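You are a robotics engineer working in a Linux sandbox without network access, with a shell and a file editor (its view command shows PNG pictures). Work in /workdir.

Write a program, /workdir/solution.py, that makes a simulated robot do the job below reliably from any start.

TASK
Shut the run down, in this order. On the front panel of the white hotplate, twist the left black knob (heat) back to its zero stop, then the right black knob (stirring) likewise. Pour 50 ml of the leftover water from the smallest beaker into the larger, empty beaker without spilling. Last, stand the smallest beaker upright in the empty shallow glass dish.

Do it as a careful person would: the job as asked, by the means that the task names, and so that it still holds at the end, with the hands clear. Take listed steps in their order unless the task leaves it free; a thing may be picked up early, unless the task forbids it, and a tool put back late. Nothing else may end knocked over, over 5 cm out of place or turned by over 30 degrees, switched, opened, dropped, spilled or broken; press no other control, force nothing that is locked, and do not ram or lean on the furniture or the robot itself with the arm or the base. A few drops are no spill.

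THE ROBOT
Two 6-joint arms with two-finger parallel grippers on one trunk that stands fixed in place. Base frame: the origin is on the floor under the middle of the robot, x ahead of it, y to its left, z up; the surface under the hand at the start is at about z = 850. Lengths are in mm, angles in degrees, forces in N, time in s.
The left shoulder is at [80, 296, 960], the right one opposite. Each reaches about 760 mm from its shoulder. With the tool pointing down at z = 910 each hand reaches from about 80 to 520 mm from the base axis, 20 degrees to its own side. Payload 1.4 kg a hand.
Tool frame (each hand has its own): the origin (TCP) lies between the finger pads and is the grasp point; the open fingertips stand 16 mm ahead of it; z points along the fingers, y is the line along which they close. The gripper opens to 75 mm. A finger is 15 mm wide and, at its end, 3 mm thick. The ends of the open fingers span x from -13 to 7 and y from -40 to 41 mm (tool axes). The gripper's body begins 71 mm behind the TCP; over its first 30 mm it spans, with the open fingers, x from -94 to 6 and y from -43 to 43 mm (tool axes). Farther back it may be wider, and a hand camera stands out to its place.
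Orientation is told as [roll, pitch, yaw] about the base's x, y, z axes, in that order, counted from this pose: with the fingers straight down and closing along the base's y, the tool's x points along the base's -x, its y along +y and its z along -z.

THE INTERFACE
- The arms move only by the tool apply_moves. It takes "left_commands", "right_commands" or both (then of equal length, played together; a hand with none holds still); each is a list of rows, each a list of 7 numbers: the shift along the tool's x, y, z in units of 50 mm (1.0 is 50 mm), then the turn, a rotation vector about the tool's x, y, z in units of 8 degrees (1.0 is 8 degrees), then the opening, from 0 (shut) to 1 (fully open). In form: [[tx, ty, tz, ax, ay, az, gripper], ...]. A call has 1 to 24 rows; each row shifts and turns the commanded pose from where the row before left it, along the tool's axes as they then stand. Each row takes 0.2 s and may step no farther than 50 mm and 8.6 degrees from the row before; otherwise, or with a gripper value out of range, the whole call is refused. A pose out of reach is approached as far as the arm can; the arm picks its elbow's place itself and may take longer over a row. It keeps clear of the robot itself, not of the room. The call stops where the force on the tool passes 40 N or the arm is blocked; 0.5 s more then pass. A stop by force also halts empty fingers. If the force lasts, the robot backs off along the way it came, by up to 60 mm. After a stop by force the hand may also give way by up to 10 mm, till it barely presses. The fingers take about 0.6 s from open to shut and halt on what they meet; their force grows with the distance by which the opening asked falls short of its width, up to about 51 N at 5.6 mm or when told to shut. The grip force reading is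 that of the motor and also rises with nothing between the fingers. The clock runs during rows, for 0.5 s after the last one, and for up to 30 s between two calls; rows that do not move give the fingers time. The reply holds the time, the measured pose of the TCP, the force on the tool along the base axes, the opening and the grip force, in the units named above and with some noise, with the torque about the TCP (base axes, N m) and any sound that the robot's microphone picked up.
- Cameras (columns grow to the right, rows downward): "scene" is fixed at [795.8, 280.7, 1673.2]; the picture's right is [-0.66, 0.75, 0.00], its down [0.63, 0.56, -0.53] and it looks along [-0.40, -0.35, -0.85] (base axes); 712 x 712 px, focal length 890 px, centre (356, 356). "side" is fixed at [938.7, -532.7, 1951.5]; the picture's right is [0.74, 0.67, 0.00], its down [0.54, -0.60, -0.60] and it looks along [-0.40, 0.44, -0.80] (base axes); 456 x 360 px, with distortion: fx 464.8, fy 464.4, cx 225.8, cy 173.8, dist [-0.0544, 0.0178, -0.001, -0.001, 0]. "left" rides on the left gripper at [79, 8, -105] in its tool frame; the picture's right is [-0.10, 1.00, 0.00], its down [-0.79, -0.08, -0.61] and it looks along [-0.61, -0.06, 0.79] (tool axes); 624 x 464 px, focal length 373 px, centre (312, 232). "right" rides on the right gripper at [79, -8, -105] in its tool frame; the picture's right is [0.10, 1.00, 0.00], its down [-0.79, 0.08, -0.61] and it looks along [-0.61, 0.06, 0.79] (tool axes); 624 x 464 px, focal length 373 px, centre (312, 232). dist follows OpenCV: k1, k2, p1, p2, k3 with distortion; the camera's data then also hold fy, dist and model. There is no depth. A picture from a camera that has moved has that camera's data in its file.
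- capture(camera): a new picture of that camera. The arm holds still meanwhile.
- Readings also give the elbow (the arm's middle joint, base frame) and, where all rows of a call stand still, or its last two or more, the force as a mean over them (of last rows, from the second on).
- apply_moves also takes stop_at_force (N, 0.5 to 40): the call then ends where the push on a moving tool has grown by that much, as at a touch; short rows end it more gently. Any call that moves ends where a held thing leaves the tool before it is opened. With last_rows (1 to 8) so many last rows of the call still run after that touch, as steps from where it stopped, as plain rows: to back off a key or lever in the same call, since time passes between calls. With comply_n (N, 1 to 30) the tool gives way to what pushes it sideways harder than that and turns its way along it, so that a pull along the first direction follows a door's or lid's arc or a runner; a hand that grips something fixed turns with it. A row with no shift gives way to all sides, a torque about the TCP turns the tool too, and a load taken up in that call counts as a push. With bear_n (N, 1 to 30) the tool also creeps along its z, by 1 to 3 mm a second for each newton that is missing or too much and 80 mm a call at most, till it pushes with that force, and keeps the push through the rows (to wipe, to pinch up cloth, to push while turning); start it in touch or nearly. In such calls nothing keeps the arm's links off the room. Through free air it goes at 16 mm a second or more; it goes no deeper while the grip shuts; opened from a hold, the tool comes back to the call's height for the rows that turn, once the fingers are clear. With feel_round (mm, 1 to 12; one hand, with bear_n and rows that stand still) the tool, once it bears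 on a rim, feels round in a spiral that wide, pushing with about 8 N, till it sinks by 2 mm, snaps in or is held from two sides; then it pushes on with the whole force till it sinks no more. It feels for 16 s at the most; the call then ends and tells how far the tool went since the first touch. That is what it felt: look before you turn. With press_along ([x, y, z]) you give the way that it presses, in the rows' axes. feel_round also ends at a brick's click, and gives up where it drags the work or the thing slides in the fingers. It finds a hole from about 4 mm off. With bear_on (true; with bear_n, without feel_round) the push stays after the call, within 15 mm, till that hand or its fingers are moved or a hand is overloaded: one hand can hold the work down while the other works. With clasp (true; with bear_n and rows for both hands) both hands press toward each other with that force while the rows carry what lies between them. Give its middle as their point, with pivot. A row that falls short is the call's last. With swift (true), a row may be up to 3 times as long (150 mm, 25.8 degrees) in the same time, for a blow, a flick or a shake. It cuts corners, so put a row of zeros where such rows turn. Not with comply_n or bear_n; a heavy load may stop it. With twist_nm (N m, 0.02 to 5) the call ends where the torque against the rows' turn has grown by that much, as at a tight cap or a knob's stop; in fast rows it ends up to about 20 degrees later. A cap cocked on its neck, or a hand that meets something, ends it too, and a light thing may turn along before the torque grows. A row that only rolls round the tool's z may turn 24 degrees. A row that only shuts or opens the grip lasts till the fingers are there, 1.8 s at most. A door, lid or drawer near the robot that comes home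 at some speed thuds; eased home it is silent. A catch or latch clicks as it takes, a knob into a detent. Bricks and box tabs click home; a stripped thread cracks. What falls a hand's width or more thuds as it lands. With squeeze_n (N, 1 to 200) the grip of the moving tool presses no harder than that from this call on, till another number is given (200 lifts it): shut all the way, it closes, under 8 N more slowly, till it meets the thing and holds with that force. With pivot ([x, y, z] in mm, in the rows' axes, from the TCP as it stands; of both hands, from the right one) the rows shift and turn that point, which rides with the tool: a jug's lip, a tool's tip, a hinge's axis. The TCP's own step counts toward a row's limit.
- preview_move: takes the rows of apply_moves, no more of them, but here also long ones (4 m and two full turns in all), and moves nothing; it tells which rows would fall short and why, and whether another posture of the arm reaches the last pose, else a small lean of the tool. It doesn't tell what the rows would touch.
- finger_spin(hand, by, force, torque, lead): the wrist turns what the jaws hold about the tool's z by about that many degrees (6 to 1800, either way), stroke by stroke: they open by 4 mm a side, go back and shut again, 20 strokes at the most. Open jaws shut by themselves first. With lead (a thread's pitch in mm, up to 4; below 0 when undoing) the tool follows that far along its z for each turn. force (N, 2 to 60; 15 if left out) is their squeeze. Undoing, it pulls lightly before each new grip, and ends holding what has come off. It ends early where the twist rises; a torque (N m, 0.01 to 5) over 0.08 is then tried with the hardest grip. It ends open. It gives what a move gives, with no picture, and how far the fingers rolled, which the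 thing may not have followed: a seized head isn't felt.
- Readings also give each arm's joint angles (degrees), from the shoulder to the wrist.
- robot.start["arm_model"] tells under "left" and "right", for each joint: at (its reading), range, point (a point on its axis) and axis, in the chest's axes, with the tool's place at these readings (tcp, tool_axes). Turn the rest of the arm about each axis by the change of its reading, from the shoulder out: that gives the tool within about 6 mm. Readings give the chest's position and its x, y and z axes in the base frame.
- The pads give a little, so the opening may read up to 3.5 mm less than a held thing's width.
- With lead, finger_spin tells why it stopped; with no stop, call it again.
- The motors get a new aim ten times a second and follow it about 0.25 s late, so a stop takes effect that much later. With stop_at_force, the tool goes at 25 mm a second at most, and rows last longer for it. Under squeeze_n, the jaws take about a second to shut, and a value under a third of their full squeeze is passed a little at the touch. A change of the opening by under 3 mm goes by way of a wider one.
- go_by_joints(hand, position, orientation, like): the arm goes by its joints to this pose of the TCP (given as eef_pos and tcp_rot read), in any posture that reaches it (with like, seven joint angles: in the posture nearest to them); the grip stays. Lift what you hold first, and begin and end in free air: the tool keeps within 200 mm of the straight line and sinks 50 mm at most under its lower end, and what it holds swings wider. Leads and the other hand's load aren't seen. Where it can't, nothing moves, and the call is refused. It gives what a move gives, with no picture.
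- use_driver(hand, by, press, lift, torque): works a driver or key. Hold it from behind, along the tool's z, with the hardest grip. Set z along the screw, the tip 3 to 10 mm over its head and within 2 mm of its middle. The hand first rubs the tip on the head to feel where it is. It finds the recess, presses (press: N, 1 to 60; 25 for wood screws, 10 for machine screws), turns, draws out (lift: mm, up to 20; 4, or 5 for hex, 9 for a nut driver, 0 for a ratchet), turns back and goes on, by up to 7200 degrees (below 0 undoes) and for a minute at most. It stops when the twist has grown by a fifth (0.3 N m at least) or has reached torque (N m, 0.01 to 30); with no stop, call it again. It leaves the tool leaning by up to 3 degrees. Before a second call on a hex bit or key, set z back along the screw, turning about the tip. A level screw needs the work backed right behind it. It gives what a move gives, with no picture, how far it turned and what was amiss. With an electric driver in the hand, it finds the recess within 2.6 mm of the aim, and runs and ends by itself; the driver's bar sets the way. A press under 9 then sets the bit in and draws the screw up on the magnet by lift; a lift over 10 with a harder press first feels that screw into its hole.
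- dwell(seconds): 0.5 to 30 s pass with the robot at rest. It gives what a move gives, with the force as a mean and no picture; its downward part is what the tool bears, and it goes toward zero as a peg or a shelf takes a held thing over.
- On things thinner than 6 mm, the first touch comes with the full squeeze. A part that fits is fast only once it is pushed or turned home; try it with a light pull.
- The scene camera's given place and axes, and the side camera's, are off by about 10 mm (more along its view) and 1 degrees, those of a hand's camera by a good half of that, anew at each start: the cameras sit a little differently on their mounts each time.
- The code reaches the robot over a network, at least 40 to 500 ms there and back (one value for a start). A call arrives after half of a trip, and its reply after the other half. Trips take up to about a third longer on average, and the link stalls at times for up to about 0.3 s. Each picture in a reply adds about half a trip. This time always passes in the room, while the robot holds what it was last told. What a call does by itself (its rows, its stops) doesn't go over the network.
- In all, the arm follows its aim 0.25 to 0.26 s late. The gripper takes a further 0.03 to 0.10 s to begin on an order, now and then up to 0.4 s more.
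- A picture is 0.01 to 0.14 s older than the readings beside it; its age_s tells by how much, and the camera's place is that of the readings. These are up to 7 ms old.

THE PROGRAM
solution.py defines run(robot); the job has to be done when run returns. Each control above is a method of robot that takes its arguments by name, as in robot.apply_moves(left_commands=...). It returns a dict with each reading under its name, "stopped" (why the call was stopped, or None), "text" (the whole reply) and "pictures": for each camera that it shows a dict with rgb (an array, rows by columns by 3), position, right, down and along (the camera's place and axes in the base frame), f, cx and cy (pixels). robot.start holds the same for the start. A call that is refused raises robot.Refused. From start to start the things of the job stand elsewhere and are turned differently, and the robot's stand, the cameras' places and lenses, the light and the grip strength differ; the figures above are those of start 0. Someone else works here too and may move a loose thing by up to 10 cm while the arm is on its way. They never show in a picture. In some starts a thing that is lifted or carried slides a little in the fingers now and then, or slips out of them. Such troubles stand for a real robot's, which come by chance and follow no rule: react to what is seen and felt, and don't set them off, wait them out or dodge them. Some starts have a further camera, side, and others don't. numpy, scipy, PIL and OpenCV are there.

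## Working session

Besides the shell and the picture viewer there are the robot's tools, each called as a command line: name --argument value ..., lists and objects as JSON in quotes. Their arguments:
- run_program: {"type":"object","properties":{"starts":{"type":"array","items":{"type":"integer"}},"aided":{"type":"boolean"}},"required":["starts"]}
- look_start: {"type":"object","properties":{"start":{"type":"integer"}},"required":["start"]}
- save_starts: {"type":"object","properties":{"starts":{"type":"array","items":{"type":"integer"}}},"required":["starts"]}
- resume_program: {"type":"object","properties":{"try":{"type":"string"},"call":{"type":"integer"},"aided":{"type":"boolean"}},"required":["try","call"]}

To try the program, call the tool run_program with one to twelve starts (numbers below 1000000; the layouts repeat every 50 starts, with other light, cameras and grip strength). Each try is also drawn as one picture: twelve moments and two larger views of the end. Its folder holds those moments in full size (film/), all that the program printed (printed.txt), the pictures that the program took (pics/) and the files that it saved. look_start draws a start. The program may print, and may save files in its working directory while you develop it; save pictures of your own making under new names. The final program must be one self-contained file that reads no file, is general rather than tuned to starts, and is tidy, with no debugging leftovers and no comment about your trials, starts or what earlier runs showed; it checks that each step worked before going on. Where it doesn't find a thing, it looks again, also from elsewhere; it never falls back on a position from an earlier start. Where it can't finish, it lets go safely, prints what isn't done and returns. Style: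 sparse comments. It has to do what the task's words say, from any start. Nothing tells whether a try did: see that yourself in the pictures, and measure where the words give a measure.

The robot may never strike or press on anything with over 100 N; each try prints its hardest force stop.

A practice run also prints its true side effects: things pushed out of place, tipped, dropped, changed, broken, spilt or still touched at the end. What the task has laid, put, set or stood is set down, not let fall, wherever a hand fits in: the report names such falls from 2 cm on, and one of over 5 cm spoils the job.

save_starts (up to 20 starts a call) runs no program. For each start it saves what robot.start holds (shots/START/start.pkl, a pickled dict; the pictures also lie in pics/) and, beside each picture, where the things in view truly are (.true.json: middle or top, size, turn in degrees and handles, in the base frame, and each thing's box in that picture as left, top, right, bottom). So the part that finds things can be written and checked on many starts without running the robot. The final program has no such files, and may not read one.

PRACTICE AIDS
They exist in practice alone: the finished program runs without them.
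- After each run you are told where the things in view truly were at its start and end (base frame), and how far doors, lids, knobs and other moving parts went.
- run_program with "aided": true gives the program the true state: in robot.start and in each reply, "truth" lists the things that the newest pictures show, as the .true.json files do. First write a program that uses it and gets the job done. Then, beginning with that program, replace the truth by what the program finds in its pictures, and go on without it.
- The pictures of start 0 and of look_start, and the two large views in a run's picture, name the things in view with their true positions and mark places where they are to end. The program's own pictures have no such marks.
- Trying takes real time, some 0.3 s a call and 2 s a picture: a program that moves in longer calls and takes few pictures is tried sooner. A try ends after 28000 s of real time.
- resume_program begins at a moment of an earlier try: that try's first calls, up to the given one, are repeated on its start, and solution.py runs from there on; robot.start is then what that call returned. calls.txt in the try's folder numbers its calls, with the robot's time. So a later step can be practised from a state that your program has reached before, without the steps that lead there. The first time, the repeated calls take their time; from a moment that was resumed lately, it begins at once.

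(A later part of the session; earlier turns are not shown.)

View /workdir/dev/v.png

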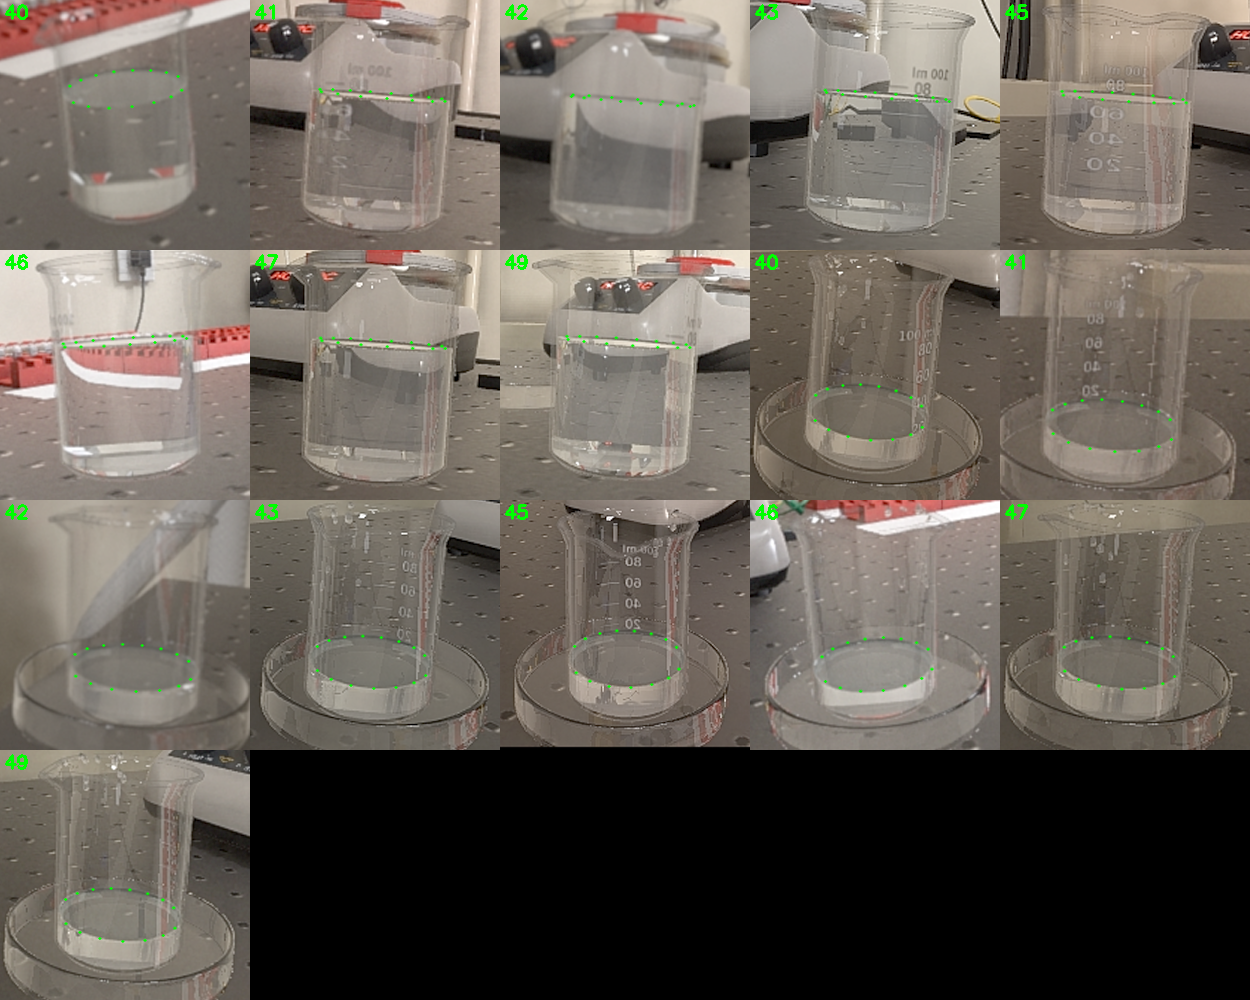

